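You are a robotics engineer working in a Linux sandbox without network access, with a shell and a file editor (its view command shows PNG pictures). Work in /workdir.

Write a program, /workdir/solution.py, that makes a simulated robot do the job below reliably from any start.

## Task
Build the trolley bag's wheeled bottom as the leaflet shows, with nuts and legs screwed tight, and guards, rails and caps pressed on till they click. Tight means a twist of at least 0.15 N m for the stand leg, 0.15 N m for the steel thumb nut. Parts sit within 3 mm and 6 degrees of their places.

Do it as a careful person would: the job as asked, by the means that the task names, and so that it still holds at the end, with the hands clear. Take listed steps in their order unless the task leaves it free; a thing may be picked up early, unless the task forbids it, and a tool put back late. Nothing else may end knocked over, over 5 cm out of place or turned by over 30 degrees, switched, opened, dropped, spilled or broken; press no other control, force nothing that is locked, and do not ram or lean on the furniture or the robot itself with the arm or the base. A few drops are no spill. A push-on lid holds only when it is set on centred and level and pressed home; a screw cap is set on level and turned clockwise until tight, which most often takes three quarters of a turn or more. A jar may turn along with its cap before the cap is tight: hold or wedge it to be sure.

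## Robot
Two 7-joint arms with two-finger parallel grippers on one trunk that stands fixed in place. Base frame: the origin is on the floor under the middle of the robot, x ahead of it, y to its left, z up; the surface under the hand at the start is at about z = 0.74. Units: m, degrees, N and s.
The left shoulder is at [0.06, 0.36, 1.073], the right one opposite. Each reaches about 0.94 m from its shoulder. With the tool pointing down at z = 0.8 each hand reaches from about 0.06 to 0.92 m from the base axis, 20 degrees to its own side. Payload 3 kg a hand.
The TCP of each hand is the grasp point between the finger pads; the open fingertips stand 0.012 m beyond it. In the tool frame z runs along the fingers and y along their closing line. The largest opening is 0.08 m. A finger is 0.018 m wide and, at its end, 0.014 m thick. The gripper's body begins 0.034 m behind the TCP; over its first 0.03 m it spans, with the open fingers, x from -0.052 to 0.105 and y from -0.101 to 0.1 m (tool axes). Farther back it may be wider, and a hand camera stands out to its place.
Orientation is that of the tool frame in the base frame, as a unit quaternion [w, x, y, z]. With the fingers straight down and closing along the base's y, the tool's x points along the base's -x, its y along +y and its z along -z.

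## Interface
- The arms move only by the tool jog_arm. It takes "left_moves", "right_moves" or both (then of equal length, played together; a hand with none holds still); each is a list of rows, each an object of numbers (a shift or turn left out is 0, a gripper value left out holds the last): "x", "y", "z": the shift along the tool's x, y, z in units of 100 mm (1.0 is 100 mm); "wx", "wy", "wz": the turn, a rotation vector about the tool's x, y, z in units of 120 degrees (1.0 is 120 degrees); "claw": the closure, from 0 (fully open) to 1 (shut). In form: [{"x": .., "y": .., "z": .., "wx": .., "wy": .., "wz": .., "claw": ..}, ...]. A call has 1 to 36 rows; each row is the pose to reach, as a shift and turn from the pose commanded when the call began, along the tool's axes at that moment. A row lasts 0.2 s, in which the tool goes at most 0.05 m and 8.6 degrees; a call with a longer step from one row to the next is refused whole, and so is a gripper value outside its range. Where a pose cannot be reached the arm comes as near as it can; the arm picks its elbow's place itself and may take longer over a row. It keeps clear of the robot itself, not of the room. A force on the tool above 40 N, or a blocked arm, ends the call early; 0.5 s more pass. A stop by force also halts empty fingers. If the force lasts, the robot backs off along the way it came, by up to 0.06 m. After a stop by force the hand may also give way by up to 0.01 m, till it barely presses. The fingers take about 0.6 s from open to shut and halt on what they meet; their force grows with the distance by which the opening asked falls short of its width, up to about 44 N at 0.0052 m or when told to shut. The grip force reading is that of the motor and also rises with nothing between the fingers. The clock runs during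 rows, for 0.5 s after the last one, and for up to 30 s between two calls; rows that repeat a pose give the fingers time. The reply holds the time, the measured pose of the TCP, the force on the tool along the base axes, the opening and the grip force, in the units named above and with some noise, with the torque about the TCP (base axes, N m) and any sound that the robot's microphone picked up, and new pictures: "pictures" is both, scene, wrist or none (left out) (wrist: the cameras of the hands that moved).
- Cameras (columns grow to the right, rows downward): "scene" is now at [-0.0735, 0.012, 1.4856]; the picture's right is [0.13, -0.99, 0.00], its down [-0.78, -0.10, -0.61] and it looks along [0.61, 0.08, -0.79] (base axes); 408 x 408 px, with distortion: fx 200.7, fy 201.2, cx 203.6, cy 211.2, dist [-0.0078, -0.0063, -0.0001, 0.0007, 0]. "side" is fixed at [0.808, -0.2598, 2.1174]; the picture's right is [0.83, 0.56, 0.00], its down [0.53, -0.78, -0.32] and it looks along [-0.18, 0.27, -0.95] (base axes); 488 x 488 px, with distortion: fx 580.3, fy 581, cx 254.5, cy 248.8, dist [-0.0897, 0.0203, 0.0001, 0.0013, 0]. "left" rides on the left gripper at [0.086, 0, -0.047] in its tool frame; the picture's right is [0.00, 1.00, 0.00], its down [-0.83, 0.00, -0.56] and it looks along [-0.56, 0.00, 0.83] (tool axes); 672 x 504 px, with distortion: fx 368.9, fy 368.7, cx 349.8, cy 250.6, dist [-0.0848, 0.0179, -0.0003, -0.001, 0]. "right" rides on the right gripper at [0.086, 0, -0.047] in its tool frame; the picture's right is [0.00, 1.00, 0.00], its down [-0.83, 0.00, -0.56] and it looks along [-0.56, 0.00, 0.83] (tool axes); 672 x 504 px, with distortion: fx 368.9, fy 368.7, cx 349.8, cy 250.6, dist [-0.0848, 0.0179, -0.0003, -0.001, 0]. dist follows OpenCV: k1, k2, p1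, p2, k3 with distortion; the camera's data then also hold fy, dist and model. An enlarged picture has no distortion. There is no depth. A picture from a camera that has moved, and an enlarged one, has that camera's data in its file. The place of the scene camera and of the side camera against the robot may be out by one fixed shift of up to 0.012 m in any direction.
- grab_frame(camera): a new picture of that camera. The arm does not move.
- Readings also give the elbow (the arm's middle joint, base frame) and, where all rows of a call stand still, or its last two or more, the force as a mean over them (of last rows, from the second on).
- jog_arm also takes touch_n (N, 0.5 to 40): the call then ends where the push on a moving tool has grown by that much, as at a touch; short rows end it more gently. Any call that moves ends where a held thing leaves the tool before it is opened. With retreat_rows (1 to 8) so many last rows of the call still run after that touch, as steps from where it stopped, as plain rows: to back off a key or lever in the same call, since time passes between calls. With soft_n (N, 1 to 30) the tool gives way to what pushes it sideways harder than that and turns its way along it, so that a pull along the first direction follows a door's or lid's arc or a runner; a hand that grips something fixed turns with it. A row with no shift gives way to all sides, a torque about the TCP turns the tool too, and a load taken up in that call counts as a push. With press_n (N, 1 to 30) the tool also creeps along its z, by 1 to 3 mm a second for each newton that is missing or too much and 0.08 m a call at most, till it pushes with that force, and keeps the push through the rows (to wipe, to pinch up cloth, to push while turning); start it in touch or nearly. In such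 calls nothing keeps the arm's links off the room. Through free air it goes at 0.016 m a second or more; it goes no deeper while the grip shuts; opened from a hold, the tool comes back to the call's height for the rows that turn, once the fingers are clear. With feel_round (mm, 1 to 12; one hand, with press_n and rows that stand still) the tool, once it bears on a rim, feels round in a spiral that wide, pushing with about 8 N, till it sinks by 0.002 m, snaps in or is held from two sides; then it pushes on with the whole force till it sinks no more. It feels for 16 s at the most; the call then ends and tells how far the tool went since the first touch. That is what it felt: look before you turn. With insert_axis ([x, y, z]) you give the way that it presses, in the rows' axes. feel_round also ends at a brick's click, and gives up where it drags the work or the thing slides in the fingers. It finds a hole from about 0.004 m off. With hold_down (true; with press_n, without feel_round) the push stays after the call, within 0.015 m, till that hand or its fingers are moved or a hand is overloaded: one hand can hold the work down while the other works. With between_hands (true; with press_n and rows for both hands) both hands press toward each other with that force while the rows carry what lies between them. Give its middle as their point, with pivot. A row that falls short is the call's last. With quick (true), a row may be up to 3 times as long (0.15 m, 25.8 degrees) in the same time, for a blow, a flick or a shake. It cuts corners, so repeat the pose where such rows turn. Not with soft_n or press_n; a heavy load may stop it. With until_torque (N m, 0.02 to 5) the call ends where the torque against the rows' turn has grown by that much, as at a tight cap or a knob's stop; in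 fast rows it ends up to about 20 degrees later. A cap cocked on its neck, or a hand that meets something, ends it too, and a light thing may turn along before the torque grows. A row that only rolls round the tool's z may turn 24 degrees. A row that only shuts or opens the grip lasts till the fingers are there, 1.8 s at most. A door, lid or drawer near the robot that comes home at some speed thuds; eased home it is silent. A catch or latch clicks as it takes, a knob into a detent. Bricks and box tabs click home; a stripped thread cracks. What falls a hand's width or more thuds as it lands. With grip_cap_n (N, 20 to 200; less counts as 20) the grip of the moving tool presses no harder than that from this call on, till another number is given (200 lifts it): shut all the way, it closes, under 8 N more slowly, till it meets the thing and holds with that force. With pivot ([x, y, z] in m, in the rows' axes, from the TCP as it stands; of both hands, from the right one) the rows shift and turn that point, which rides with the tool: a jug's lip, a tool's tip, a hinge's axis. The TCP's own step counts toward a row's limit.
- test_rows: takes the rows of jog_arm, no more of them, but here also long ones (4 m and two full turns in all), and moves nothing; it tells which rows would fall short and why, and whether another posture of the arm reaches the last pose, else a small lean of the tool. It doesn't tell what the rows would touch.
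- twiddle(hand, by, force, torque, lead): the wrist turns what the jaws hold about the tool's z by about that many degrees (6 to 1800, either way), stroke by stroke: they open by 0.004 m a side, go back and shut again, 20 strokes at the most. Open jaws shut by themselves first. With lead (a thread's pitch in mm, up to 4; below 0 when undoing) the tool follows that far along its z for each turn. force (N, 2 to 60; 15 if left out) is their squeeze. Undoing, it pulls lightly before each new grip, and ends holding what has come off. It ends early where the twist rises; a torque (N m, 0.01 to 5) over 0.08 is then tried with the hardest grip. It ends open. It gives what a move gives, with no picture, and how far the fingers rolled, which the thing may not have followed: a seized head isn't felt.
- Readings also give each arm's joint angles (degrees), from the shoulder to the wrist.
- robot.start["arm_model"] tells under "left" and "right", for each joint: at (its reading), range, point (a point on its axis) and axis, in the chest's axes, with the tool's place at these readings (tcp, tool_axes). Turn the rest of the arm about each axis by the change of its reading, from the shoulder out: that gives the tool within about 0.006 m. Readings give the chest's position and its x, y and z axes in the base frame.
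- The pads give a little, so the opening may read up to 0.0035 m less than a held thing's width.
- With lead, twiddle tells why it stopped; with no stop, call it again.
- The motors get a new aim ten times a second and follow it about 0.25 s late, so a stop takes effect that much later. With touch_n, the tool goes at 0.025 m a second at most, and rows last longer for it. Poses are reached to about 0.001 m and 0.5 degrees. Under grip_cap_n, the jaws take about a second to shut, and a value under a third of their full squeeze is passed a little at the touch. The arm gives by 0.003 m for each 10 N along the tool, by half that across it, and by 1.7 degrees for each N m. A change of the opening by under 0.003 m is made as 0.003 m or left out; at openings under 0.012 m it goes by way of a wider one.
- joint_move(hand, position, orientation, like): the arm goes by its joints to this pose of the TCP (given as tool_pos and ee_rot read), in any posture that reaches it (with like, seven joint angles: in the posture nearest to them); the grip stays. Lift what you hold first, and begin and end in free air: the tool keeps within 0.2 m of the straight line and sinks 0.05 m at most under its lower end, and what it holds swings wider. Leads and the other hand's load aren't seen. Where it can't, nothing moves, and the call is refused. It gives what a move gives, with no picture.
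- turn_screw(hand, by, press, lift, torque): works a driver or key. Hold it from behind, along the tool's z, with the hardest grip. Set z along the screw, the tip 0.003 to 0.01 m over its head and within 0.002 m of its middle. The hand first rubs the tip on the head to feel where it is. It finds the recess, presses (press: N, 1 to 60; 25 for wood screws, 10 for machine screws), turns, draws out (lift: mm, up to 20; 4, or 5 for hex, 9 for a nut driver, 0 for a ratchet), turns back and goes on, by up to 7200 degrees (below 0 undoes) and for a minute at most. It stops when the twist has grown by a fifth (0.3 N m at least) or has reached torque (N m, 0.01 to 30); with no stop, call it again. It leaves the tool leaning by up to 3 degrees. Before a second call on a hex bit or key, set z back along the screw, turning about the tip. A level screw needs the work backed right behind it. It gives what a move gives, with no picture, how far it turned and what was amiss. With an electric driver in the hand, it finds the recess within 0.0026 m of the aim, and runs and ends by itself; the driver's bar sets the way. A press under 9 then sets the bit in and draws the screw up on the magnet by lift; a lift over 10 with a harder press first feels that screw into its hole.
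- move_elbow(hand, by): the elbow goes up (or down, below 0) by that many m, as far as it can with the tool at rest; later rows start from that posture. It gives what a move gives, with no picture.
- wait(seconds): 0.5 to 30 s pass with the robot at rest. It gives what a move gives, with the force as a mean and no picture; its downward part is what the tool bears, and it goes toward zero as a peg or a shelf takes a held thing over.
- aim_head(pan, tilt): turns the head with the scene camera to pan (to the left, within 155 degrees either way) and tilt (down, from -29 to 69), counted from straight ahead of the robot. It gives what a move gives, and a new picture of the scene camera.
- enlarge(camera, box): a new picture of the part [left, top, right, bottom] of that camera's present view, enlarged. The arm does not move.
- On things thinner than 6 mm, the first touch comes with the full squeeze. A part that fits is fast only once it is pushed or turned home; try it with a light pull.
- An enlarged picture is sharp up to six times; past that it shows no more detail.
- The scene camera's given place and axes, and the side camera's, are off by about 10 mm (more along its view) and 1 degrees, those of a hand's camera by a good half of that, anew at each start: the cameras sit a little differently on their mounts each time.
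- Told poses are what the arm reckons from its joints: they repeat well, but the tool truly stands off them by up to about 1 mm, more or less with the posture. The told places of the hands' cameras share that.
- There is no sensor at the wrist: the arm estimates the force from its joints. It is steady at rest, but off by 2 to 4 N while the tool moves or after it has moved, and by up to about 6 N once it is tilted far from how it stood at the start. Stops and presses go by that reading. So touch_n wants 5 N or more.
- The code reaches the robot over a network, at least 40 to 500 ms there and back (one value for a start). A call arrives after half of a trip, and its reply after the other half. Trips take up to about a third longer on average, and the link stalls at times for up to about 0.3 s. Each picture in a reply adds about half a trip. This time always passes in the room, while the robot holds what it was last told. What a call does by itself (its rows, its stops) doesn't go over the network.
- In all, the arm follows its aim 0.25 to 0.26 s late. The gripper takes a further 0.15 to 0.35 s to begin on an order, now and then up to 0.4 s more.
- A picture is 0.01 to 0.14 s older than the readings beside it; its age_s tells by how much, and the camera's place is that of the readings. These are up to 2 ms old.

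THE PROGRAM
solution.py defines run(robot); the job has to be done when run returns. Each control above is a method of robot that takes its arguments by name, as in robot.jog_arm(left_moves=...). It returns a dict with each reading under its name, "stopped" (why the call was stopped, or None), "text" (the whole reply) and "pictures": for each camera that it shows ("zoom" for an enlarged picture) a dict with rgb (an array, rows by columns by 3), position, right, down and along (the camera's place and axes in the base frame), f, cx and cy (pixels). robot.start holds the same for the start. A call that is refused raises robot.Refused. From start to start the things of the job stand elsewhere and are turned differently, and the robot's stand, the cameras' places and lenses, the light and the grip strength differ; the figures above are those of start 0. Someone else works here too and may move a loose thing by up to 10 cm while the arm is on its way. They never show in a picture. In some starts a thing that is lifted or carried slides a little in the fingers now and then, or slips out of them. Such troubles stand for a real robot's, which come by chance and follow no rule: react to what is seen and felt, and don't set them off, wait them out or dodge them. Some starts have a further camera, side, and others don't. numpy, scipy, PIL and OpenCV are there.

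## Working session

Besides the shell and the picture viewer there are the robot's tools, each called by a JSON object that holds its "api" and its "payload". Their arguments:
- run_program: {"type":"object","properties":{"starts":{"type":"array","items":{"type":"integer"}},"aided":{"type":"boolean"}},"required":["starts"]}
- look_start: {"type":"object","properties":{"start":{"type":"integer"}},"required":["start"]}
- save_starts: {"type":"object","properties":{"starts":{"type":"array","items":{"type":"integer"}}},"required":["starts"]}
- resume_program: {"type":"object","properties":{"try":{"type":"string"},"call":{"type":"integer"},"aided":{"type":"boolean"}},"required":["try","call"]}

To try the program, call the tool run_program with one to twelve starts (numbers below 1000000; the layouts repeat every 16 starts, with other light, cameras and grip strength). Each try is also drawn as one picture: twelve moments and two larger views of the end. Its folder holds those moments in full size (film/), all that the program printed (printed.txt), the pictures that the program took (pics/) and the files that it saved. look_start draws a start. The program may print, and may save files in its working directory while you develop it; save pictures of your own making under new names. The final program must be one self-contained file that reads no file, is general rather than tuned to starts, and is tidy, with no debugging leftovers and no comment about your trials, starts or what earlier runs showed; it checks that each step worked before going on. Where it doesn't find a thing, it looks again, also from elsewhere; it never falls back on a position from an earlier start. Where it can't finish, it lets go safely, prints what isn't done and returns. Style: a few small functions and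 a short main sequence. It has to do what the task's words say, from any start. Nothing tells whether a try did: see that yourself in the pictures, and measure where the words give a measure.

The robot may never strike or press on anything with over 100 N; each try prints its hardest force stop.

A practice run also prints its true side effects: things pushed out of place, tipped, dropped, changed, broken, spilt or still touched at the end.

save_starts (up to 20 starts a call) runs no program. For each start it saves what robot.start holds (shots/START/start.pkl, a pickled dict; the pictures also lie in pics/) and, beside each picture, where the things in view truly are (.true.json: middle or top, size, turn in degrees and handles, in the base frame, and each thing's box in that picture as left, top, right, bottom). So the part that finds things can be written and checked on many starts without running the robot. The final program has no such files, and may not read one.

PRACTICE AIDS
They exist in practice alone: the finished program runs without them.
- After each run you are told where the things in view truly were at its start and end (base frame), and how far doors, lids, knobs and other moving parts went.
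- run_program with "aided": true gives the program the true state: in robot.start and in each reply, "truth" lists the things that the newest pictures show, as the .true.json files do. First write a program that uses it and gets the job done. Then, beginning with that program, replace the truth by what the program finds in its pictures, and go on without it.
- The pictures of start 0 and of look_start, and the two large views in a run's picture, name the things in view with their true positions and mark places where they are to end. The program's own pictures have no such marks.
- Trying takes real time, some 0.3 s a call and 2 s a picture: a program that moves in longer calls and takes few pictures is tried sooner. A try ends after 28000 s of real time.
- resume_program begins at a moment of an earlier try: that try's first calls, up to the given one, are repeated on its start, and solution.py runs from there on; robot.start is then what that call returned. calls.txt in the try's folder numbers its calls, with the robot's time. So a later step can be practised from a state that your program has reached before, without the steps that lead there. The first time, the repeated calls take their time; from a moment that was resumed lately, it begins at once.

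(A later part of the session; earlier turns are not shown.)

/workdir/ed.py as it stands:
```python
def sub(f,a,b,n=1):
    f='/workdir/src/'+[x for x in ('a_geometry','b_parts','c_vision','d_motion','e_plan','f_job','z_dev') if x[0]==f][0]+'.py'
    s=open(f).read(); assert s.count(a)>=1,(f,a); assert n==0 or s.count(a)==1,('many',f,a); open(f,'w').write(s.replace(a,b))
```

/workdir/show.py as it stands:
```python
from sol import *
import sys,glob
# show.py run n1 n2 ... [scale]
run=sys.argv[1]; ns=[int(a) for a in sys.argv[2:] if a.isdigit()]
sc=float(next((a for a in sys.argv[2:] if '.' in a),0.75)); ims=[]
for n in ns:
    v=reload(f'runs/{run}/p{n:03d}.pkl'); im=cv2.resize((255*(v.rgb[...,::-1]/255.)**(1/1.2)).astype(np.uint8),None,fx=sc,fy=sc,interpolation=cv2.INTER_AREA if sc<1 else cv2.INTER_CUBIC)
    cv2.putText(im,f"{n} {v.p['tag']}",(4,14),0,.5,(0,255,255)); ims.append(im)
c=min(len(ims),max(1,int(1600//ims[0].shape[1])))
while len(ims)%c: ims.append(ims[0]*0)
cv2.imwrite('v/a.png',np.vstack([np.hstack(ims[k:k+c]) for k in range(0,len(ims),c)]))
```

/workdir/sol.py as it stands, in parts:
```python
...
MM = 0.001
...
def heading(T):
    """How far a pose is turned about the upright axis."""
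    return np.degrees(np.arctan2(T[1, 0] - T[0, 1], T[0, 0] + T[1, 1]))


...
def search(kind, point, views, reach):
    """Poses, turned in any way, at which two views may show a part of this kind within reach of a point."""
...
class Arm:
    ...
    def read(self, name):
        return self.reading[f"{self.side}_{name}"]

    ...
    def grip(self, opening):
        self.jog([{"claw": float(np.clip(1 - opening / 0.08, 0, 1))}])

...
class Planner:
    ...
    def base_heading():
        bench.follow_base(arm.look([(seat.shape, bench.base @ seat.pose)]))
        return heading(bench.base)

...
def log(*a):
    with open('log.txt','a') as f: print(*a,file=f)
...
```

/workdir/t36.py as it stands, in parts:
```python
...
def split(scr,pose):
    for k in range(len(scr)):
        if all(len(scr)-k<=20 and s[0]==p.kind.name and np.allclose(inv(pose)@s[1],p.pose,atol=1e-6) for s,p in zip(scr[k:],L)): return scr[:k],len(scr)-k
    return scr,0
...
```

```bash
cd /workdir && cat > t77.py <<'EOF'
import re,glob,sys,collections
C=collections.Counter()
for f in sorted(glob.glob('runs/035_*/log.txt')+glob.glob('runs/039_*/log.txt')):
    st=None; D=collections.defaultdict(list); G=collections.defaultdict(list)
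    for l in open(f):
        if l.startswith('STATE'): st=int(l.split()[1])
        if l.startswith(('tight','loose')): D[st].append(l.strip()); G[st].append('|')
        if l.startswith('gap'): G[st].append(re.findall(r'-?\d+\.\d*',l)[2])
    for st,L in D.items():
        T=[l for l in L if l.startswith('tight')]
        key=(L[0].split()[1],tuple(''.join(l.split()[2:5]) for l in T)); C[key]+=1
        if all(k=='100' for k in key[1]):
            print(f[5:16],st,' '.join(G[st][-12:]))
            for l in L: print('     ',l[:170])
for k,v in sorted(C.items()): print(k,v)
EOF
python3 t77.py
```

```text
035_start55 14 4.8 3.3 2.5 1.2 0.8 | 0.5 0.4 | 0.2 | 0.1
      loose leg 0 0 0 0.1 21/57 17/57 15/57 10/57 12/57 9/57 10/57 14/57 20/57 21/57 13/57 13/57 11/57 5/57 9/57 5/57 -4/54 -0/54 -1/54 2/54 8/54 8/54 12/54 7/54 14/54
      tight leg 1 0 0 0.2 47/57 56/57 44/57 39/57
      tight leg 1 0 0 0.2 27/57 43/57 31/57 29/57 28/57
035_start55 15 1.4 0.9 | 1.3 0.4 | -0.2 -0.2 | -0. | 0.2
      loose leg 0 0 0 -0.3 11/60 -4/60 -0/60 4/60 6/60 3/60 6/60 11/60 12/60 1/60 -0/60 -6/60 1/60 4/60 3/60 4/60 6/60 6/60 13/60 10/60 11/60 7/60 -1/60 7/60 4/60
      loose leg 0 0 0 -0.3 17/57 11/57 8/57 10/57 9/57 12/57 16/57 25/57 23/57 17/57 13/57 10/57 10/57 9/57 2/57 6/57 6/57 3/57 3/57 9/57 7/57 11/57 15/57 18/57 29/57
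      tight leg 1 0 0 0.1 38/57 42/57 52/57 50/57
      tight leg 1 0 0 0.1 23/57 35/57 58/57 47/57
035_start56 14 3.2 1.9 1. 1.2 0.6 | 0.4 0.2 | 0.2 | 0.3
      loose leg 0 0 0 -0.1 -13/54 -5/54 1/54 1/54 2/54 -12/54 -4/54 6/54 -7/54 -2/54 -13/54 -6/54 -5/54 -18/54 4/54 15/54 -5/54 10/54 -5/54 14/54 -2/54 3/54 5/54 22/54 -2/54
      tight leg 1 0 0 1.1 48/54 41/54 32/54 65/54
      tight leg 1 0 0 0.6 43/54 50/54 59/54 46/54
035_start58 2 5.5 3.5 2.3 1.7 1.2 0.3 | -0.4 | -0. | -0.4
      tight nut 1 0 0 0.1 27/45 27/45 27/45 21/45 21/45 26/45 30/45 27/45 25/45 30/45
      loose nut 0 0 0 -0.1 11/47 9/47 9/47 11/47 15/47 10/47 10/47 7/47 2/47 -5/47 0/47 7/47 1/47 1/47 2/47 4/47 4/47 8/47 10/47 15/47
      tight nut 1 0 0 -0.0 4/39 3/38 5/38 3/38 6/38 6/38 5/38 6/38 8/38 12/38 16/38 21/38 20/38 11/38 15/38 13/38 31/38 46/38 48/39
035_start58 4 5.2 3.2 1.8 1.3 0.9 | 0.3 0. | -0.3 | -0.6
      loose nut 0 0 0 -0.2 11/47 5/47 5/47 8/47 8/47 14/47 11/47 15/47 22/47 13/47 18/47 22/47 26/47 21/47 26/47 18/47 12/47 14/47 16/47 14/47
      tight nut 1 0 0 -0.1 31/43 32/43 35/43 22/43 23/43 22/43
      tight nut 1 0 0 -0.1 30/43 28/43 31/43 26/43 33/43 31/43
035_start58 14 3.1 2.3 1.9 1.4 0.4 | 0.4 0.8 | 0.7 | 0.
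      loose leg 0 0 0 0.1 21/56 19/56 15/56 8/56 7/56 18/56 22/56 20/56 26/56 4/56 4/56 2/56 -3/56 -0/56 -11/56 8/56 10/56 21/56 13/56 13/56 8/56 6/56 33/56 19/56 28/56
      tight leg 1 0 0 0.2 39/56 38/56 31/56 46/56 23/56
      tight leg 1 0 0 0.3 52/55 55/55 54/55
035_start59 14 3.1 2.3 1.9 1.4 0.8 | 0.3 0.4 | 0.5 | 0.3
      loose leg 0 0 0 -0.0 4/55 11/55 -2/55 -4/55 0/55 8/55 6/55 1/55 11/55 3/55 2/55 13/55 9/55 2/55 3/55 2/55 12/55 5/55 4/55 10/55 9/55 3/55 3/55 6/55 8/55
      tight leg 1 0 0 0.2 44/55 51/55 62/55
      tight leg 1 0 0 0.3 50/55 79/55 73/55
035_start59 15 4.7 3.4 1.8 1.3 0.7 | 0.9 0. | 0.3 | -0.4
      loose leg 0 0 0 -0.1 6/55 1/55 9/55 13/55 -1/55 5/55 8/55 -4/55 6/55 5/55 3/55 8/55 7/55 18/55 5/55 19/55 14/55 3/55 0/55 9/55 5/55 5/55 1/55 7/55 14/55
      tight leg 1 0 0 -0.2 18/55 13/55 16/55 23/55 19/55 20/55 31/55 38/55 36/55
      tight leg 1 0 0 0.1 55/55 66/55 71/55
035_start60 14 3.2 2.2 1.6 1. 0.8 | 0.5 -0. | 0.3 | 0.4
      loose leg 0 0 0 -0.0 -7/56 7/56 -9/56 -9/56 2/56 3/56 -8/56 4/56 4/56 8/56 -1/56 -4/56 -5/56 0/56 11/56 17/56 6/56 12/56 20/56 -6/56 -1/56 -4/56 13/56 1/56 -1/56
      tight leg 1 0 0 0.0 22/54 31/54 35/54 40/54 42/54
      tight leg 1 0 0 0.1 27/58 38/58 34/56 41/54 38/54
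035_start61 14 3. -1.7 5. 2.5 0.9 | 0.5 0.1 | 0.8 | 0.5
      loose leg 0 0 0 0.2 -5/55 8/55 1/55 3/55 -3/55 5/55 7/55 4/55 10/55 5/55 5/55 3/55 2/55 5/55 -1/55 8/55 -6/55 1/55 9/55 10/55 5/55 2/55 5/55 -1/55 12/55
      tight leg 1 0 0 0.2 35/55 33/55 43/55 61/55
      tight leg 1 0 0 0.2 40/55 22/55 38/55 58/55
035_start61 15 3.1 2.2 1.7 1. 0.8 | 0.4 0.2 | 0.1 | 0.
      loose leg 0 0 0 -0.3 -3/55 -0/55 1/55 -4/55 -4/55 2/55 -0/55 18/55 -13/55 -4/55 -9/55 7/55 11/55 -1/55 8/55 -4/55 -4/55 -0/55 9/55 14/55 2/55 -0/55 -1/55 5/55 5/55
      tight leg 1 0 0 0.1 43/55 36/55 34/55 40/55 57/55
      tight leg 1 0 0 -0.1 33/58 20/58 40/55 48/55 49/58
035_start62 14 4.8 3.5 2.5 1.4 1.3 | 0.9 -0.1 | 0.3 | 0.4
      loose leg 0 0 0 -0.0 -14/57 -5/57 -3/57 2/57 4/57 3/57 10/57 7/57 8/57 -3/57 -5/57 6/57 12/57 14/57 17/57 17/57 10/57 14/57 2/57 -0/57 18/57 13/57 9/57 12/57 -0/57
      tight leg 1 0 0 0.1 38/57 34/55 27/56 43/55 52/55
      tight leg 1 0 0 0.2 38/57 42/56 26/56 28/55 35/55
035_start62 15 4.8 3.4 2.4 1.2 0.8 | 0.4 0.5 | 0.3 | 0.6
      loose leg 0 0 0 -0.2 11/57 -1/57 1/57 1/57 -1/57 -1/57 -2/57 14/57 10/57 10/57 13/57 12/57 1/57 -4/57 -3/57 0/57 15/57 14/57 10/57 7/57 12/57 12/57 12/57 15/57 4/57
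      tight leg 1 0 0 -0.1 49/56 65/55 71/55
      tight leg 1 0 0 0.6 44/55 50/55 46/56 49/55
035_start63 14 5.1 3.2 2.5 1.1 0.9 | 1. 0. | 0.1 | -0.1
      loose leg 0 0 0 -0.0 23/55 13/55 13/55 13/55 18/55 19/55 19/55 24/55 18/55 17/55 12/55 8/55 15/55 13/55 13/53 15/53 20/53 18/53 20/53 14/53 7/53 5/53 7/53 4/53 9/53
      tight leg 1 0 0 -0.1 14/53 14/53 16/53 13/53 24/53 22/53 32/53 31/53 42/53
      tight leg 1 0 0 -0.0 38/53 45/53 32/53 46/53
035_start63 15 3.2 2. 1.5 1.1 0.6 | 0.5 0.2 | 0.2 | -0.
      loose leg 0 0 0 0.2 8/53 15/53 10/53 9/53 15/53 15/53 11/53 11/53 16/53 20/53 19/53 26/53 22/53 20/53 24/53 18/53 25/53 21/53 24/53 25/53 21/53 13/53 12/53 10/53 18/53
      tight leg 1 0 0 0.0 48/53 34/53 43/53 44/53
      tight leg 1 0 0 0.1 60/55 46/55 41/53 38/53
035_start64 5 1.5 0.7 | 0.5 0.2 | -0.2 -0. | -0.2 | 0.
      loose nut 0 0 0 -0.1 5/44 16/44 22/44 19/44 4/44 15/44 18/44 9/44 17/44 7/44 9/44 3/44 8/44 12/44 18/44 17/44 9/44 4/44 11/44 11/44
      loose nut 0 0 0 -0.1 18/37 12/37 5/37 19/37 10/37 -4/37 8/37 8/37 4/37 11/37 9/37 3/37 -2/37 2/37 18/37 3/37 4/37 8/37 9/37 6/37
      tight nut 1 0 0 -0.0 23/42 32/42 30/42 30/42 42/42
      tight nut 1 0 0 0.3 23/37 23/37 48/37 59/37 70/37
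035_start64 14 4.6 2.9 2.3 1.5 0.9 | 0.7 0.1 | 0.1 | 0.2
      loose leg 0 0 0 0.1 14/53 16/53 2/53 14/53 17/53 19/53 21/53 16/53 17/53 8/53 4/53 2/53 11/53 14/53 6/53 15/53 14/53 12/53 7/53 8/53 9/53 10/53 12/53 7/53 5/53
      tight leg 1 0 0 -0.1 21/53 18/53 19/53 25/53 19/53 13/53 22/53 31/53 49/53
      tight leg 1 0 0 0.1 57/55 62/55 44/55
035_start64 15 1.6 1. | 1.2 0.4 | 0.5 -0.1 | 0.1 | 0.4
      loose leg 0 0 0 -0.1 13/53 13/53 9/53 13/53 6/53 11/53 15/53 22/53 21/53 12/53 14/53 12/53 12/53 11/53 16/53 18/53 4/53 7/53 9/53 13/53 7/53 4/53 -1/53 2/53 6/53
      loose leg 0 0 0 0.1 13/55 16/55 1/55 7/55 2/55 3/55 -1/55 11/55 8/55 5/55 10/55 11/55 7/55 -7/55 -2/55 2/55 1/55 1/55 6/55 6/55 3/55 1/55 4/55 3/55 -3/55
      tight leg 1 0 0 0.2 44/53 34/53 50/53 42/53
      tight leg 1 0 0 0.2 50/53 58/53 68/53
035_start70 14 4.5 3. 1.8 1.6 0.7 | 0.5 0.3 | 0.3 | -0.5
      loose leg 0 0 0 0.3 6/57 -2/57 5/57 2/57 6/57 3/57 9/57 10/57 -1/57 -4/57 4/57 2/57 11/57 0/57 3/57 2/57 -1/57 9/57 3/57 17/57 -4/57 -2/57 7/57 19/57 -3/57
      tight leg 1 0 0 0.2 2/56 0/56 8/56 11/56 16/56 18/56 23/56 21/55 16/55 37/55 46/55
      tight leg 1 0 0 0.1 35/57 30/54 21/55 27/55 43/55 44/55
035_start73 14 5. 2.8 2.2 1.5 0.5 | 0.8 0.4 | 0.4 | -0.3
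      loose leg 0 0 0 0.0 11/56 8/56 14/56 18/56 15/56 30/56 26/56 9/56 4/56 14/56 13/56 12/56 12/56 13/56 14/56 6/56 6/56 8/56 14/56 12/56 9/56 0/56 6/56 19/56 20/56
      tight leg 1 0 0 0.2 14/55 6/55 19/55 20/55 24/55 21/55 28/55 42/55 30/55
      tight leg 1 0 0 0.1 25/56 36/55 42/55 45/56 47/56
039_start65 14 4.6 3.3 2. 1.5 1.3 | 0.2 0.1 | -0. | 0.2
      loose leg 0 0 0 -0.1 -11/56 6/56 15/56 13/56 9/56 9/56 -4/56 -1/56 -3/56 3/56 8/56 6/56 -11/56 14/56 1/56 -1/56 -0/56 3/56 -20/56 -8/56 6/56 15/56 -4/56 8/56 -5/56
      tight leg 1 0 0 0.0 -0/56 3/56 20/56 13/56 7/56 -5/56 5/56 1/56 4/56 5/56 13/56 17/56 39/56 27/56 31/56 40/56
      tight leg 1 0 0 0.0 31/56 21/56 38/56 57/56 54/56
039_start65 15 4.6 3.2 2. 1.9 1.1 1.1 0.2 | 0.3 | 0.3
      tight leg 1 0 0 0.1 49/56 44/56 63/56
      tight leg 1 0 0 0.1 45/56 63/56 58/56
039_start66 5 2.3 2. 1.5 1. 0.6 | 0. 0.1 | 0.3 | 0.2
      loose nut 0 0 0 -0.0 7/47 -2/47 4/47 -0/47 9/47 -4/47 -3/47 -5/47 2/47 -12/47 7/47 10/47 16/47 32/47 35/47
      tight nut 1 0 0 -0.0 17/41 21/40 45/40 55/40 62/40
      tight nut 1 0 0 0.3 18/43 8/41 16/40 39/40 49/40 41/41
039_start66 14 3.1 2.2 2.1 1.3 0.9 | 0.3 0.2 | 0.7 | 0.6
      loose leg 0 0 0 0.2 -11/57 -10/57 4/57 -3/57 -9/57 -0/57 1/57 7/57 -0/57 -14/57 -18/57 -0/57 -4/57 -2/57 1/57 -1/57 -5/57 -3/57 3/57 4/57 1/57 -10/57 -22/57 -12/57 -12/57
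      tight leg 1 0 0 0.2 21/57 19/57 52/57 51/57 28/57
      tight leg 1 0 0 0.2 50/58 36/58 23/57 19/57 34/57
039_start66 15 3.9 2.9 2.2 1.8 0.8 | 1.2 0.5 | 0.4 | 0.4
      loose leg 0 0 0 -0.1 -4/57 10/57 -4/57 -1/57 -6/57 1/57 -5/57 -11/57 -3/57 -10/57 -6/57 12/57 3/57 12/57 13/57 17/57 7/57 -6/57 -8/57 -1/57 15/57 14/57 3/57 4/57 -5/57
      tight leg 1 0 0 0.0 -1/55 2/55 10/55 12/55 15/55 10/55 17/55 25/55 19/55 14/55 31/55 17/55 12/55 13/55 19/55 18/55 22/55 27/55 24/55 37/55 24/55 44/55
      tight leg 1 0 0 0.0 33/57 36/57 43/57 52/57
039_start67 14 4.9 3.2 2.5 1.4 0.6 | 0.7 0.7 | 0.4 | 0.5
      loose leg 0 0 0 -0.1 5/56 4/56 -9/56 -5/56 9/56 3/56 -4/56 -2/56 -5/56 -6/56 -12/56 -1/56 3/56 3/56 7/56 9/56 2/56 -4/56 -11/56 4/56 7/56 -3/56 -0/56 -0/56 11/56
      tight leg 1 0 0 -0.0 35/57 39/57 42/57 41/56 37/56
      tight leg 1 0 0 0.0 46/57 34/57 39/56 28/56 43/56
039_start67 15 2.9 2.1 2. 1.3 0.5 | 0.4 0.4 | 0.1 | 0.4
      loose leg 0 0 0 0.0 4/56 -12/56 -11/56 -3/56 0/56 0/56 10/56 -1/56 -1/56 4/56 -2/56 -1/56 5/56 5/56 1/56 20/56 2/56 13/56 3/56 5/56 2/56 1/56 4/56 6/56 -1/56
      tight leg 1 0 0 -0.2 28/57 34/57 38/56 43/56 39/56
      tight leg 1 0 0 -0.0 42/57 33/57 32/57 23/56 20/56 38/56
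039_start69 14 -0.6 0.7 4.6 3.7 2.1 1.6 1.1 0.3 | 0.6 | 0.8
      tight leg 1 0 0 0.3 57/56 33/56 32/56 24/56 31/56
      tight leg 1 0 0 0.3 49/56 47/56 35/56 31/56
039_start69 15 4.9 3.6 2.3 1.8 1. 0.9 | 0.8 | 0.7
      tight leg 1 0 0 -0.0 39/56 41/56 37/56 32/56 37/56
      tight leg 1 0 0 -0.0 37/56 43/56 26/56 30/56 11/56 30/56
039_start71 3 6.1 4.4 2.2 1.8 0.6 | 0.5 0.3 | 0.8 | 0.
      loose nut 0 0 0 0.0 11/41 7/41 10/41 19/41 9/41 14/41 20/41 14/41 15/41 23/41 20/41 5/41 0/41 16/41 19/41 8/41 7/41 9/41 17/41 9/41
      tight nut 1 0 0 0.2 20/45 13/41 15/38 13/38 15/38 28/38 25/38 42/38 55/38
      tight nut 1 0 0 0.3 33/45 41/45 30/45 11/45 10/41 17/41 3/38 24/38 43/38 56/38 44/41
039_start71 5 4.3 2.4 3. 1.2 0.7 | -0.3 0.5 | 0.2 | -0.1
      loose nut 0 0 0 0.1 12/41 10/41 10/41 8/41 24/41 22/41 17/41 10/41 23/41 19/41 9/41 11/41 15/41 12/41 13/41
      tight nut 1 0 0 0.0 22/38 38/38 29/38 43/38 37/38
      tight nut 1 0 0 0.1 25/45 22/41 10/38 3/38 29/38 33/38 41/38 43/38
039_start71 14 5. 3.6 2.4 1.4 0.8 | 1. 0.3 | 0.6 | 0.6
      loose leg 0 0 0 0.1 5/55 10/55 0/55 14/55 0/55 6/55 9/55 0/55 8/55 13/55 15/55 11/55 3/55 0/55 10/55 3/55 4/55 7/55 9/55 7/55 2/55 -3/55 2/55 8/55 -5/55
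      tight leg 1 0 0 0.1 43/55 51/55 33/55 33/55
      tight leg 1 0 0 0.4 58/55 60/52 51/55
039_start71 15 5.1 3.7 2.4 2.1 1.5 0.7 | 0.9 | 0.8
      tight leg 1 0 0 0.3 67/55 68/55 46/55
      tight leg 1 0 0 0.2 35/55 52/55 60/55 45/55
039_start72 3 7. 5.5 4.2 3.2 3.2 2.1 1.8 0.9 | 0.9 | 0.8
      tight nut 1 0 0 -0.0 25/47 35/47 33/47 38/47 44/47
      tight nut 1 0 0 -0.0 26/39 13/39 15/39 34/39 23/39 13/39 34/39 32/39 22/39
039_start72 15 2.7 1.7 | 1.3 0.3 | 0.5 0.5 | 0. | -0.5
      loose leg 0 0 0 -0.2 18/55 25/55 5/55 21/55 7/55 -9/55 -12/55 -5/55 1/55 17/55 14/55 15/55 18/55 10/55 6/55 4/55 -10/55 -12/55 -14/55 9/55 15/55 8/55 22/55 6/55 11/55
      loose leg 0 0 0 -0.1 10/55 -3/55 6/55 8/55 12/55 -1/55 6/55 9/55 3/55 -5/55 4/55 4/55 10/55 9/55 10/55 22/55 29/55 15/55 12/55 9/55 13/55 13/55 6/55 -4/55 0/55
      tight leg 1 0 0 -0.4 -16/55 -9/55 -17/55 -10/55 -6/55 -1/55 -8/55 -6/55 -16/55 -1/55 -3/55 6/55 6/55 -12/55 -1/55 0/55 18/55 16/55 11/55 25/55 30/55 53/55 41/55
      tight leg 1 0 0 0.1 52/55 50/55 44/55 38/58
039_start74 14 3.1 2.2 1.8 1.4 0.5 | 0.6 0.2 | 0.1 | 0.5
      loose leg 0 0 0 0.2 1/54 2/54 6/54 7/54 -5/54 2/54 -1/54 9/54 18/54 9/54 2/54 1/54 -4/54 -2/54 -11/54 3/54 -4/54 2/54 8/54 -1/54 8/54 9/54 24/54 13/54 16/54
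      tight leg 1 0 0 0.1 38/54 52/54 69/54
      tight leg 1 0 0 0.2 41/54 52/54 45/52 67/54
039_start75 15 1.3 1. | 0.8 0.1 | 0.1 0. | -0.1 | -0.1
      loose leg 0 0 0 -0.0 4/57 11/57 -3/57 7/57 11/57 7/57 -7/57 1/57 15/57 6/57 7/57 14/57 4/57 5/57 -2/57 15/57 9/57 -3/57 4/57 -2/57 5/57 -2/57 1/57 4/57 -4/57
      loose leg 0 0 0 -0.1 8/57 4/57 7/57 2/57 7/57 -6/57 0/57 8/57 3/57 17/57 11/57 16/57 20/57 -1/57 -4/57 -2/57 2/57 7/57 9/57 4/57 17/57 -1/57 7/57 19/57 1/57
      tight leg 1 0 0 0.2 26/57 26/57 26/57 29/54 52/54
      tight leg 1 0 0 0.2 38/57 33/57 34/54 24/54 52/54
039_start76 14 5.1 3.7 2.1 1.7 1.3 1.2 | 1. | 0.8
      tight leg 1 0 0 0.2 3/54 -0/54 3/54 10/54 13/54 11/54 16/54 5/54 -4/54 1/54 13/54 5/54 6/54 7/54 16/54 26/54 30/54 33/54 44/54 57/56
      tight leg 1 0 0 0.2 35/56 26/56 28/56 35/56 46/56
039_start77 15 4.7 2.7 2.2 1.6 0.9 | 0.8 0.1 | 0. | 0.1
      loose leg 0 0 0 -0.2 -2/56 14/56 4/56 5/56 -0/56 3/56 5/56 1/56 -7/56 5/56 -9/56 -4/56 8/56 9/56 9/56 9/56 -2/56 -1/56 6/56 8/56 -2/56 -0/56 6/56 7/56 7/56
      tight leg 1 0 0 -0.4 8/56 -0/56 5/56 -8/56 11/56 8/56 16/56 27/56 44/56 32/56 30/56 45/56
      tight leg 1 0 0 -0.1 39/56 41/56 26/56 24/56 44/56
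039_start78 14 2. 0.7 | 0.7 0.3 | -0.6 -0.1 | -0.5 | -0.2
      loose leg 0 0 0 0.3 3/57 -2/57 4/57 4/57 1/57 -7/57 -2/57 4/57 7/57 14/57 2/57 3/57 -3/57 1/57 -4/57 -0/57 8/57 5/57 15/57 8/57 -1/57 5/57 -5/57 4/57 -1/57
      loose leg 0 0 0 0.4 -2/57 -5/57 -10/57 -11/57 -7/57 1/57 -6/57 -6/57 -12/57 8/57 2/57 -1/57 6/57 3/57 10/57 15/57 18/57 21/57 14/57 8/57 14/57 10/54 36/54 32/54 41/54
      tight leg 1 0 0 0.2 20/54 20/54 39/54 41/54 49/54
      tight leg 1 0 0 0.2 36/54 24/54 38/54 61/54
039_start78 15 2.8 2.4 1.8 1.1 0.6 | -0. 0.5 | -0. | 0.3
      loose leg 0 0 0 -0.2 1/54 5/54 6/54 -7/54 -1/54 7/54 6/54 6/54 -2/54 -3/54 -11/54 3/54 -3/54 -3/54 -6/54 -8/54 -0/54 -5/54 -13/54 -12/54 -4/54 -16/54 -10/54 13/54 -2/54
      tight leg 1 0 0 0.1 42/57 40/54 36/54 50/54
      tight leg 1 0 0 0.2 26/57 32/57 39/54 32/54 36/57
039_start79 5 7.9 7.7 5.9 3.9 2.2 1.6 1.9 0.2 | 0.6 | 0.5
      tight nut 1 0 0 0.2 22/46 14/46 20/44 23/44 17/41 35/38 55/38
      tight nut 1 0 0 0.1 19/46 5/46 12/44 -3/44 5/41 23/38 41/38 48/38 44/41
039_start79 14 4.5 3.3 2.5 1.1 0.8 | 0.2 0. | 0.2 | 0.2
      loose leg 0 0 0 0.1 -8/58 -11/58 -12/58 -18/58 -11/58 -1/58 -4/58 -7/58 -7/58 -2/58 -3/58 -5/58 -1/58 -3/58 -4/58 -6/58 -4/58 -2/58 -5/58 -4/58 -9/58 -12/58 -3/58 -1/58 2
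      tight leg 1 0 0 0.1 36/55 32/55 32/55 52/55 54/55
      tight leg 1 0 0 0.1 29/55 19/55 20/55 22/55 47/55 44/55
039_start79 15 3.4 2.3 1.7 1.4 0.8 | 0. 0.3 | -0.1 | 0.4
      loose leg 0 0 0 -0.1 14/55 9/55 8/55 9/55 7/55 6/55 7/55 6/55 8/55 7/55 2/55 0/55 3/55 6/55 6/55 3/55 1/55 -6/55 -5/55 3/55 2/55 7/55 4/55 3/55 0/55
      tight leg 1 0 0 -0.1 42/58 40/58 32/58 22/55 29/55
      tight leg 1 0 0 -0.1 40/58 37/58 29/55 24/55 31/55
('leg', ('001',)) 1
('leg', ('010', '010')) 1
('leg', ('010', '100')) 2
('leg', ('100', '010')) 1
('leg', ('100', '100')) 36
('leg', ('100', '110')) 2
('leg', ('110',)) 4
('nut', ('001',)) 4
('nut', ('010', '010')) 43
('nut', ('010', '100')) 2
('nut', ('010', '110')) 6
('nut', ('010', '111')) 1
('nut', ('011',)) 1
('nut', ('100', '001')) 4
('nut', ('100', '010')) 12
('nut', ('100', '100')) 8
('nut', ('100', '110')) 4
('nut', ('101',)) 1
('nut', ('110',)) 10
```

```bash
cd /workdir && grep -l -i "crack" runs/*/log.txt | head; grep -n -B9 -A3 "^tight nut" runs/039_start72/log.txt | sed -n 28,60p | cut -c1-170
cat > t78.py <<'EOF'
import re,glob,sys,collections,numpy as np
def tq(l):
    m=re.search(r'\] (-?\d+\.\d+) (0\.\d+) J',l); return float(m.group(1))
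D=collections.defaultdict(list)
for f in sorted(glob.glob('runs/035_*/log.txt')+glob.glob('runs/039_*/log.txt')):
    L=open(f).read().split('\n')
    for i,l in enumerate(L):
        if l.startswith('STATE'): st=int(l.split()[1])
        if l.startswith(('tight','loose')):
            before=[x for x in L[i-6:i] if x.startswith('   .')][-1]; after=L[i+1]
            d=tq(before)-tq(after); w=l.split()
            D[w[1],''.join(w[2:5])].append(d)
            if (f[5:16],st) in (('039_start72',3),('035_start58',4),('035_start58',2)): print(f[5:16],st,w[:5],tq(before),tq(after))
for k,v in sorted(D.items()): print(k,len(v),np.percentile(v,[0,5,25,50,75,95,100]).round(2))
EOF
python3 t78.py
```

```text
--
567-   . 852.4 r 1  [620.9 175.6 788.9] [19.8 -0.1  0.3] [-2.2, -0.8, 4.3] 0.26 0.0247 J 40 64 5 60 -5 56 26 E 1.14
568-   picture 83 tighten
569-base [-0.1  0.2 -0.  -0.  -0.1  0. ] [   0.79 1640.92]
570-   . 854.1 r 1  [620.9 175.8 788.7] [16.4 -0.2  0.4] [0.9, 1.4, 3.7] 0.31 0.0247 J 41 64 5 60 -5 56 29 E 1.14
571-   picture 84 tighten
572-base [-0.1 -0.1  0.2 -0.  -0.1 -0. ] [   0.79 1622.45]
573-   . 855.7 r 1  [620.7 175.6 788.9] [13.6  0.1  0.4] [-2.6, -0.3, 5.1] 0.37 0.0247 J 41 64 4 60 -4 57 32 E 1.14
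574-   picture 85 tighten
575-base [ 0.3 -0.1  0.2 -0.  -0.1  0. ] [   0.78 1514.53]
576:tight nut 1 0 0 -0.0 25/47 35/47 33/47 38/47 44/47
577-   . 858.6 r 1  [621.  175.5 788.9] [13.6  0.1  0.4] [-0.5, 0.1, 1.3] 0.34 0.0315 J 41 64 4 60 -4 56 32 E 1.14
578-   . 859.6 r 1  [620.6 175.1 821.3] [13.6  0.1  0.4] [-1.2, -0.5, 1.0] 0.14 0.0315 J 41 60 4 61 -4 58 32 E 1.16
579-   picture 86 screw
--
603-   . 876.8 r 1  [621.  175.8 788.8] [ 7.6 -0.5 -0. ] [-3.4, -2.1, 7.3] 0.27 0.0239 J 42 64 3 60 -4 56 38 E 1.14
604-   picture 92 tighten
605-base [ 0.3 -0.2  0.1 -0.1 -0.1  0. ] [   0.8  1515.04]
606-   . 878.5 r 1  [621.3 175.6 788.8] [ 4.5 -0.3 -0. ] [-3.4, -1.4, 7.1] 0.25 0.0239 J 42 64 2 60 -3 56 40 E 1.14
607-   picture 93 tighten
608-base [ 0.1  0.1  0.1 -0.  -0.  -0.1] [   0.78 1466.7 ]
609-   . 880.1 r 1  [621.4 175.7 788.8] [ 1.8 -0.5 -0. ] [2.0, 0.9, 4.5] 0.15 0.0239 J 42 64 2 60 -2 56 43 E 1.14
610-   picture 94 tighten
611-base [-0.  -0.1 -0.  -0.   0.   0. ] [   0.81 1492.55]
612:tight nut 1 0 0 -0.0 26/39 13/39 15/39 34/39 23/39 13/39 34/39 32/39 22/39
613-   . 882.1 r 1  [620.9 175.3 786.5] [ 1.8 -0.5 -0. ] [-0.1, -0.5, 1.3] 0.08 0.0319 J 42 64 2 60 -2 56 43 E 1.14
614-   . 883.3 r 1  [620.8 175.  822.4] [ 1.8 -0.5  0.2] [-1.3, -1.0, 0.9] -0.03 0.0319 J 42 60 2 62 -2 58 43 E 1.16
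615-   picture 95 check nut
--
912-   . 1296.6 r 1  [718.4 -39.7 788. ] [ 8.8 -0.1 -0.1] [-0.8, -0.9, 5.1] 0.6 0.0239 J 24 54 2 78 -2 48 18 E 1.19
913-   picture 130 tighten
914-base [-0.4 -0.3 -0.  -0.2 -0.   0.3] [   0.57 3852.66]
915-   . 1298.3 r 1  [718.7 -39.8 787.8] [ 5.7 -0.1 -0. ] [-0.8, -1.2, 6.0] 0.47 0.0239 J 25 54 2 78 -2 48 21 E 1.19
035_start58 2 ['tight', 'nut', '1', '0', '0'] 0.31 0.28
035_start58 2 ['loose', 'nut', '0', '0', '0'] 0.16 0.07
035_start58 2 ['tight', 'nut', '1', '0', '0'] 0.49 0.05
035_start58 4 ['loose', 'nut', '0', '0', '0'] 0.07 0.07
035_start58 4 ['tight', 'nut', '1', '0', '0'] 0.15 0.16
035_start58 4 ['tight', 'nut', '1', '0', '0'] 0.24 0.23
039_start72 3 ['tight', 'nut', '1', '0', '0'] 0.37 0.34
039_start72 3 ['tight', 'nut', '1', '0', '0'] 0.15 0.08
('leg', '000') 47 [-0.09 -0.06 -0.02  0.01  0.01  0.13  0.51]
('leg', '001') 1 [0.02 0.02 0.02 0.02 0.02 0.02 0.02]
('leg', '010') 5 [0.3  0.3  0.31 0.34 0.36 0.38 0.39]
('leg', '100') 77 [0.16 0.23 0.33 0.43 0.51 0.64 0.73]
('leg', '110') 6 [0.23 0.26 0.36 0.38 0.46 0.57 0.6 ]
('nut', '000') 127 [-0.17 -0.06 -0.01  0.01  0.03  0.14  0.33]
('nut', '001') 8 [0.01 0.02 0.11 0.23 0.3  0.51 0.58]
('nut', '010') 107 [0.06 0.11 0.2  0.26 0.31 0.43 0.48]
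('nut', '011') 1 [0.4 0.4 0.4 0.4 0.4 0.4 0.4]
('nut', '100') 38 [-0.01  0.03  0.21  0.34  0.39  0.47  0.6 ]
('nut', '101') 1 [0.43 0.43 0.43 0.43 0.43 0.43 0.43]
('nut', '110') 20 [0.16 0.19 0.28 0.34 0.4  0.47 0.55]
('nut', '111') 1 [0.33 0.33 0.33 0.33 0.33 0.33 0.33]
```

```bash
cd /workdir && cat > t79.py <<'EOF'
import re,glob,sys,collections,numpy as np
def tq(l):
    m=re.search(r'\] (-?\d+\.\d+) (0\.\d+) J',l); return float(m.group(1))
A=[]; idl=[]
for f in sorted(glob.glob('runs/035_*/log.txt')+glob.glob('runs/039_*/log.txt')):
    L=open(f).read().split('\n'); D=collections.defaultdict(list)
    for i,l in enumerate(L):
        if l.startswith('STATE'): st=int(l.split()[1])
        if l.startswith('idle'): idle=float(l.split()[1]); idl.append(idle)
        if l.startswith('gap'): g=re.findall(r'-?\d+\.\d*',l)[2]
        if l.startswith(('tight','loose')):
            before=[x for x in L[i-6:i] if x.startswith('   .')][-1]; after=L[i+1]
            D[st].append((l,round(tq(before)-tq(after),2),g,round(tq(after)-idle,2))); A.append((tq(after),tq(after)-idle))
    for st,v in D.items():
        if max(x[1] for x in v)<0.2:
            print(f[5:16],st)
            for l,d,g,a in v: print('    drop',d,'gap',g,'after',a,l[:150])
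print(np.std(A,0),np.mean(A,0),np.percentile(A,[0,5,95,100],axis=0),np.percentile(idl,[0,5,50,95,100]))
EOF
python3 t79.py
```

```text
035_start56 4
    drop 0.06 gap 1.2 after 0.08 loose nut 0 0 0 -0.5 -3/46 16/46 5/46 15/46 1/46 -5/46 8/46 3/46 1/46 -0/46 13/46 16/46 21/46 3/46 9/46 15/46 -8/46 16/46 18/46 14/46
    drop -0.02 gap 0.5 after 0.29 loose nut 0 0 0 -0.5 -14/38 -3/38 -1/38 1/38 1/38 8/38 -4/38 -0/38 -0/38 1/38 16/38 -4/38 -4/38 4/38 -2/38 7/38 -3/38 4/38 9/38 27/38
    drop 0.05 gap -0.2 after 0.12 tight nut 1 0 0 -0.0 42/46 41/46 18/46 25/42 18/42 17/38
    drop 0.01 gap -0. after -0.03 tight nut 0 0 1 1.6 40/46 19/46 24/46 30/42 21/42 -5/38 24/38 45/38 -2/38
035_start56 15
    drop 0.01 gap 1.7 after 0.06 loose leg 0 0 0 -0.0 15/57 2/57 11/57 5/57 12/57 18/57 14/57 -0/57 7/57 -3/57 -1/57 -7/57 -13/57 18/57 7/57 21/57 -0/57 5/57 -10/57 8/57 -9/57 11/57 -
    drop 0.01 gap 1.3 after -0.02 loose leg 0 0 0 0.0 13/57 9/57 3/57 7/57 26/57 11/57 12/57 -8/57 -2/57 12/57 -1/57 4/57 5/57 8/57 -4/57 3/57 -5/57 7/57 9/57 8/57 -14/57 2/57 -4/57 9/
    drop 0.0 gap 1.2 after 0.09 loose leg 0 0 0 0.1 6/57 7/57 -9/57 9/57 16/57 15/54 12/54 4/57 -0/54 15/54 17/54 -1/54 15/54 14/54 -8/54 5/54 4/54 6/54 -0/54 -5/54 11/54 19/54 5/57 
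    drop 0.02 gap 0.6 after 0.06 tight leg 0 0 1 3.5 70/54 66/54 8/54
035_start58 4
    drop 0.0 gap 0.9 after 0.14 loose nut 0 0 0 -0.2 11/47 5/47 5/47 8/47 8/47 14/47 11/47 15/47 22/47 13/47 18/47 22/47 26/47 21/47 26/47 18/47 12/47 14/47 16/47 14/47
    drop -0.01 gap 0. after 0.23 tight nut 1 0 0 -0.1 31/43 32/43 35/43 22/43 23/43 22/43
    drop 0.01 gap -0.3 after 0.3 tight nut 1 0 0 -0.1 30/43 28/43 31/43 26/43 33/43 31/43
035_start64 3
    drop 0.0 gap 0.8 after 0.11 loose nut 0 0 0 -0.0 22/37 16/37 16/37 13/37 10/37 9/37 10/37 9/37 10/37 24/37 11/37 12/37 9/37 11/37 14/37 14/37 10/37 9/37 7/37 11/37
    drop 0.03 gap -0. after 0.09 loose nut 0 0 0 -0.0 3/44 -3/44 -2/44 -18/44 -1/44 10/44 11/44 3/44 5/44 -2/44 15/44 -0/44 5/44 8/44 16/44 14/44 11/44 15/44 10/44 12/44
    drop 0.13 gap -0.3 after 0.04 tight nut 0 0 1 1.5 37/37 17/37
035_start73 3
    drop -0.09 gap 1.8 after 0.04 loose nut 0 0 0 -0.0 11/49 -5/49 11/49 14/49 -3/49 -18/49 -8/49 -16/49 -2/49 -8/49 -5/49 3/49 2/49 10/49 -5/49
    drop -0.04 gap 0.7 after 0.06 loose nut 0 0 0 -0.0 -9/41 -2/41 1/41 4/41 -4/41 1/39 -1/39 6/39 12/39 11/39 14/39 3/39 -4/39 -2/39 2/39
    drop 0.16 gap 0. after -0.01 tight nut 1 1 0 0.0 2/41 6/39 28/39 26/39 36/39 39/39 19/41 15/43
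039_start67 4
    drop 0.0 gap 1. after -0.04 loose nut 0 0 0 -0.0 2/45 -2/45 5/45 11/45 -4/45 2/45 1/45 -3/45 3/45 0/45 2/45 3/45 2/45 14/45 -4/45
    drop 0.14 gap 0.3 after -0.09 tight nut 0 1 0 -0.1 12/47 13/45 -14/43 -9/39 6/39 19/39 30/39 23/41 5/45
    drop 0.18 gap -0.3 after -0.03 tight nut 0 1 0 -0.2 3/47 11/47 -9/45 -15/41 -19/39 7/39 45/39 26/41 15/45
039_start69 4
    drop 0.0 gap 1. after 0.06 loose nut 0 0 0 -0.5 11/38 8/38 4/38 17/38 4/38 15/38 14/38 11/38 24/38 23/38 17/38 -2/38 9/38 15/38 12/38 24/38 18/38 14/38 11/38 6/38
    drop 0.16 gap 0. after 0.11 tight nut 0 1 0 0.0 36/41 42/41 35/45 27/45
    drop 0.19 gap 0. after 0.06 tight nut 0 1 0 -0.0 36/38 30/41 25/45
039_start72 3
    drop 0.03 gap 0.9 after 0.41 tight nut 1 0 0 -0.0 25/47 35/47 33/47 38/47 44/47
    drop 0.07 gap 0.9 after 0.15 tight nut 1 0 0 -0.0 26/39 13/39 15/39 34/39 23/39 13/39 34/39 32/39 22/39
039_start74 4
    drop 0.02 gap 1.5 after 0.19 loose nut 0 0 0 0.1 -5/45 -10/45 -11/45 -12/45 -21/45 -7/45 -18/45 -15/45 -20/45 -11/45 -1/45 11/45 18/45 21/45 7/45 5/45 10/45 13/45 18/45 21/45
    drop 0.0 gap 0.7 after 0.06 loose nut 0 0 0 0.1 2/38 7/38 11/38 6/38 9/38 8/38 20/38 19/38 7/38 -14/38 -15/38 -20/38 -17/38 -5/38 -2/38 11/38 10/38 10/38 2/38 6/38
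    drop 0.04 gap 0.2 after 0.02 tight nut 1 0 0 -0.0 36/47 40/47 34/45 28/45 13/42 6/40
    drop 0.09 gap 0.8 after -0.02 tight nut 0 1 0 0.1 32/45 26/47 7/47
039_start77 4
    drop 0.02 gap 0.9 after 0.0 loose nut 0 0 0 -0.1 7/38 1/38 -7/38 1/38 1/38 6/38 -1/38 7/38 11/38 -12/38 3/38 4/38 -1/38 3/38 10/38 12/38 -3/38 12/38 -4/38 2/38
    drop 0.11 gap 0.5 after 0.03 tight nut 0 1 0 0.0 39/45 42/45 13/48 14/48
    drop 0.13 gap 0.4 after 0.08 tight nut 0 1 0 0.1 22/41 25/45 21/45
[0.12819471 0.08873315] [0.04658314 0.04375854] [[-0.29  -0.27 ]
 [-0.17  -0.09 ]
 [ 0.25   0.201]
 [ 0.52   0.41 ]] [-0.27  -0.189  0.01   0.17   0.26 ]
```

```bash
cd /workdir && cat > ed1.py <<'EOF'
from ed import sub
sub('f','''    """Turns on for a stroke and counts the signs of a tight part; that the base turns along counts twice."""''',
'''    """Turns on till the part resists, for a stroke at most, and weighs the signs that it is tight.

    The twist that the part bears is what the reading falls by as the fingers open, whatever that reading's offset.
    """''')
sub('f','''        resists = sum(twists[-6:]) / 6 > 0.26
''','''        lately = sum(twists[-2:]) / 2
''')
sub('f','''        drags = (step % 5 == 0 or sum(twists[-2:]) / 2 > 0.17) and (start - base_heading() + 180) % 360 > 181.3
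        if resists or spreads or drags:
            break
    log("tight" if resists or spreads or drags else "loose", seat.kind.name, int(resists), int(spreads), int(drags), round(start - heading(bench.base), 1), *[f"{t * 100:.0f}/{o * 10 % 100:.0f}" for t, o in zip(twists, openings)])  #DEV
    return int(resists) + int(spreads) + 2 * int(drags)
''','''        drags = (step % 5 == 0 or lately > 0.17) and (start - base_heading() + 180) % 360 > 181.3
        if lately > 0.33 or spreads or drags:
            break
    arm.grip((move.grasp.width + 7) * MM)
    borne = reading - arm.read("wrist_torque")[2]
    log("tight" if borne > 0.2 or spreads or drags else "loose", seat.kind.name, round(borne, 2), int(spreads), int(drags), round(start - heading(bench.base), 1), *[f"{t * 100:.0f}/{o * 10 % 100:.0f}" for t, o in zip(twists, openings)])  #DEV
    return int(borne > 0.2) + 0.5 * spreads + 2 * drags
''')
sub('f','''        if signs > 1:
''','''        if signs >= 2:
''')
EOF
python3 ed1.py; sed -n 1160,1392p runs/039_start65/log.txt | grep -vE "^   \.|picture" | cut -c1-200; sed -n 1165,1174p runs/039_start65/log.txt | cut -c1-260
```

```text
plan right True [90. -0. -3.] [87. -0. -3.] [62.  0.  0.] 0 4.2 0 False
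measure kick plate [ 744.5 -333.5  757.4] 0.0 0.81 [0.81, 0.88, 0.85]
taken -0.6 [ 0.6  0.1  0.5 -0.2 -0.  -0.2]
TROUBLE the right arm was stopped on its way
base [-0.4  0.4 -0.1  0.  -0.1  0.3] [   0.77 4553.37]
base [-0.2  0.1  0.  -0.  -0.   0. ] [   0.68 3298.12]
gap kick plate [ 0.  -0.2 13.9] [-0.2  0.1  0.1] [   0.13 1320.24]
base [-0.3 -0.2  0.4  0.   0.  -0. ] [   0.65 5479.98]
gap kick plate [ 0.1  0.1 19.1] [-0.3  0.2 -0.1] [   0.27 1401.11]
[('kick plate', 0.83, 2), ('rail', 0.94, 3), ('rail', 0.89, 2), ('handle', 0.77, 1), ('cap', 0.79, 1), ('cap', 0.75, 1), ('collar', 0.75, 22), ('collar', 0.73, 1), ('leg', 0.82, 95), ('leg', 0.66, 1),
measure kick plate [ 781.5 -117.8  741.3] 0.0 0.77 [0.82, 0.77]
cost inf direct inf start inf finish 1.5 0
nudge right [ 782. -205.  753.] [ 782. -177.  753.] [45. -0.  0.]
TROUBLE the kick plate could not be gripped as it lay
base [ 0.6  0.2 -0.  -0.  -0.1 -0. ] [   0.77 4531.2 ]
base [-0.2  0.  -0.2 -0.1 -0.1  0. ] [   0.69 3528.97]
gap kick plate [ 0.2  0.3 14.8] [-0.1 -0.1  0.2] [   0.18 1052.6 ]
base [-0.1 -0.4  0.5  0.  -0.  -0. ] [   0.67 5795.85]
gap kick plate [0.1 0.  0.2] [ 0.1 -0.1 -0.1] [  0.04 791.69]
[('kick plate', 0.78, 1), ('kick plate', 0.57, 7), ('rail', 0.92, 3), ('rail', 0.89, 3), ('rail', 0.53, 37), ('handle', 0.81, 1), ('cap', 0.74, 1), ('cap', 0.73, 1), ('collar', 0.74, 1), ('collar', 0.
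searching 0.11
measure kick plate [ 904.6 -384.9  739.5] 126.7 0.51 [0.51, 0.51]
cost inf direct inf start inf finish 0.8 0
TROUBLE the kick plate could not be gripped as it lay
base [ 0.6  0.  -0.2 -0.  -0.1 -0. ] [   0.77 4668.64]
base [-0.5 -0.1  0.1 -0.   0.  -0. ] [   0.67 3120.07]
gap kick plate [-0.4  0.1 10.7] [-0.6 -0.7 -0.6] [   0.12 1423.05]
base [-0.3  0.2  0.5  0.  -0.   0. ] [   0.65 5279.54]
gap kick plate [ 0.1 -0.2 16.1] [0.3 0.1 0.1] [   0.25 1368.8 ]
[('kick plate', 0.86, 0), ('kick plate', 0.55, 1), ('rail', 0.93, 2), ('rail', 0.92, 2), ('handle', 0.88, 2), ('cap', 0.7, 3), ('cap', 0.68, 0), ('collar', 0.74, 23), ('collar', 0.73, 2), ('leg', 0.8,
searching 0.29
measure kick plate [ 901.3 -376.4  752.2] 0.0 0.29 [0.35, 0.29]
TROUBLE the kick plate is not where it was seen
base [ 0.6  0.1 -0.3 -0.  -0.1 -0. ] [   0.77 4550.73]
base [-0.3 -0.2  0.1 -0.1  0.   0. ] [   0.69 3271.93]
gap kick plate [-0.  -0.1 13.8] [-0.2  0.2  0.2] [   0.13 1329.81]
base [-0.2  0.4  0.5  0.   0.  -0. ] [   0.66 5492.74]
gap kick plate [ 0.1  0.1 19. ] [-0.6 -0.1  0.2] [   0.26 1404.13]
[('kick plate', 0.59, 15), ('kick plate', 0.58, 9), ('rail', 0.94, 2), ('rail', 0.93, 1), ('handle', 0.75, 1), ('cap', 0.82, 1), ('cap', 0.71, 2), ('collar', 0.72, 2), ('collar', 0.65, 11), ('leg', 0.
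measure kick plate [ 781.5 -118.   741.2] 0.0 0.77 [0.81, 0.77]
cost inf direct inf start inf finish 1.7 0
nudge right [773. -31. 753.] [773. -84. 753.] [15. -0.  0.]
TROUBLE the kick plate could not be gripped as it lay
base [ 0.3  0.  -0.1  0.  -0.1 -0. ] [   0.78 4536.9 ]
base [ 0.1  0.4 -0.1 -0.1 -0.   0. ] [   0.7  3537.12]
gap kick plate [ 0.2  0.3 14.8] [-0.1 -0.1  0.1] [   0.17 1051.15]
base [-0.5 -0.9  0.6  0.  -0.  -0. ] [   0.67 5740.24]
gap kick plate [-0.1  0.1 -0.1] [ 0.  -0.  -0.1] [  0.04 790.67]
[('kick plate', 0.78, 1), ('kick plate', 0.53, 24), ('rail', 0.93, 2), ('rail', 0.9, 3), ('rail', 0.64, 12), ('rail', 0.54, 7), ('handle', 0.83, 1), ('cap', 0.74, 1), ('cap', 0.7, 2), ('collar', 0.75,
measure kick plate [ 790.3 -163.3  741.3] 0.0 0.76 [0.76, 0.79]
cost inf direct inf start inf finish 3.0 0
TROUBLE the kick plate could not be gripped as it lay
GIVING UP
STATE 7 2039.4
   . 1552.4 r 1  [ 742.4 -333.7  788.6] [90.3 -0.1 -2.7] [-1.8, -1.2, -1.0] 0.18 0.0648 J 2 45 0 96 0 36 -88 E 1.24
   . 1554.3 r 6 {'touch_n': 9} [ 744.1 -332.9  765.4] [89.8 -0.  -3.2] [-2.2, -1.4, -0.1] 0.28 0.0648 J 2 48 0 95 0 34 -88 E 1.22
   . 1556.3 r 1  [ 743.9 -332.9  765.2] [89.8 -0.  -3.1] [-2.0, -1.4, -0.1] 0.26 0.0574 J 2 48 0 95 0 34 -88 E 1.22
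taken -0.6 [ 0.6  0.1  0.5 -0.2 -0.  -0.2]
   . 1557.4 r 1  [ 742.3 -332.9  785.1] [89.8 -0.  -3.1] [-1.2, -0.4, -1.9] 0.2 0.0574 J 2 45 0 97 0 35 -88 E 1.24
   . 1560.5 r 10  [697.6 -89.7 851.5] [87.2 -0.1 -3.2] [-1.4, 1.0, 0.2] 0.08 0.0 J 22 39 2 96 -3 42 -62 E 1.26 stopped in row 9 (right hand): the held thing left the tool; the commanded pose is now the measured one
   . 1562.0 r 1  [697.8 -89.8 851.4] [87.2 -0.1 -3.2] [-1.6, 0.7, 0.4] 0.19 0.0648 J 22 39 2 96 -3 42 -62 E 1.26
   . 1562.9 r 1  [695.2 -89.8 886.3] [87.2 -0.1 -3.2] [-0.1, 0.4, -1.3] 0.13 0.0648 J 22 36 2 96 -3 45 -62 E 1.28
TROUBLE the right arm was stopped on its way
   . 1566.1 r 10  [662.2 -49.1 990.7] [55.4 25.1 -0. ] [0.4, 0.4, 0.4] 0.04 0.0648 J 34 46 -6 60 -7 97 -26 E 1.24
```

```bash
cd /workdir && python3 show.py 039_start65 180 181 225 241 0.7
```

```text
(no output)
```

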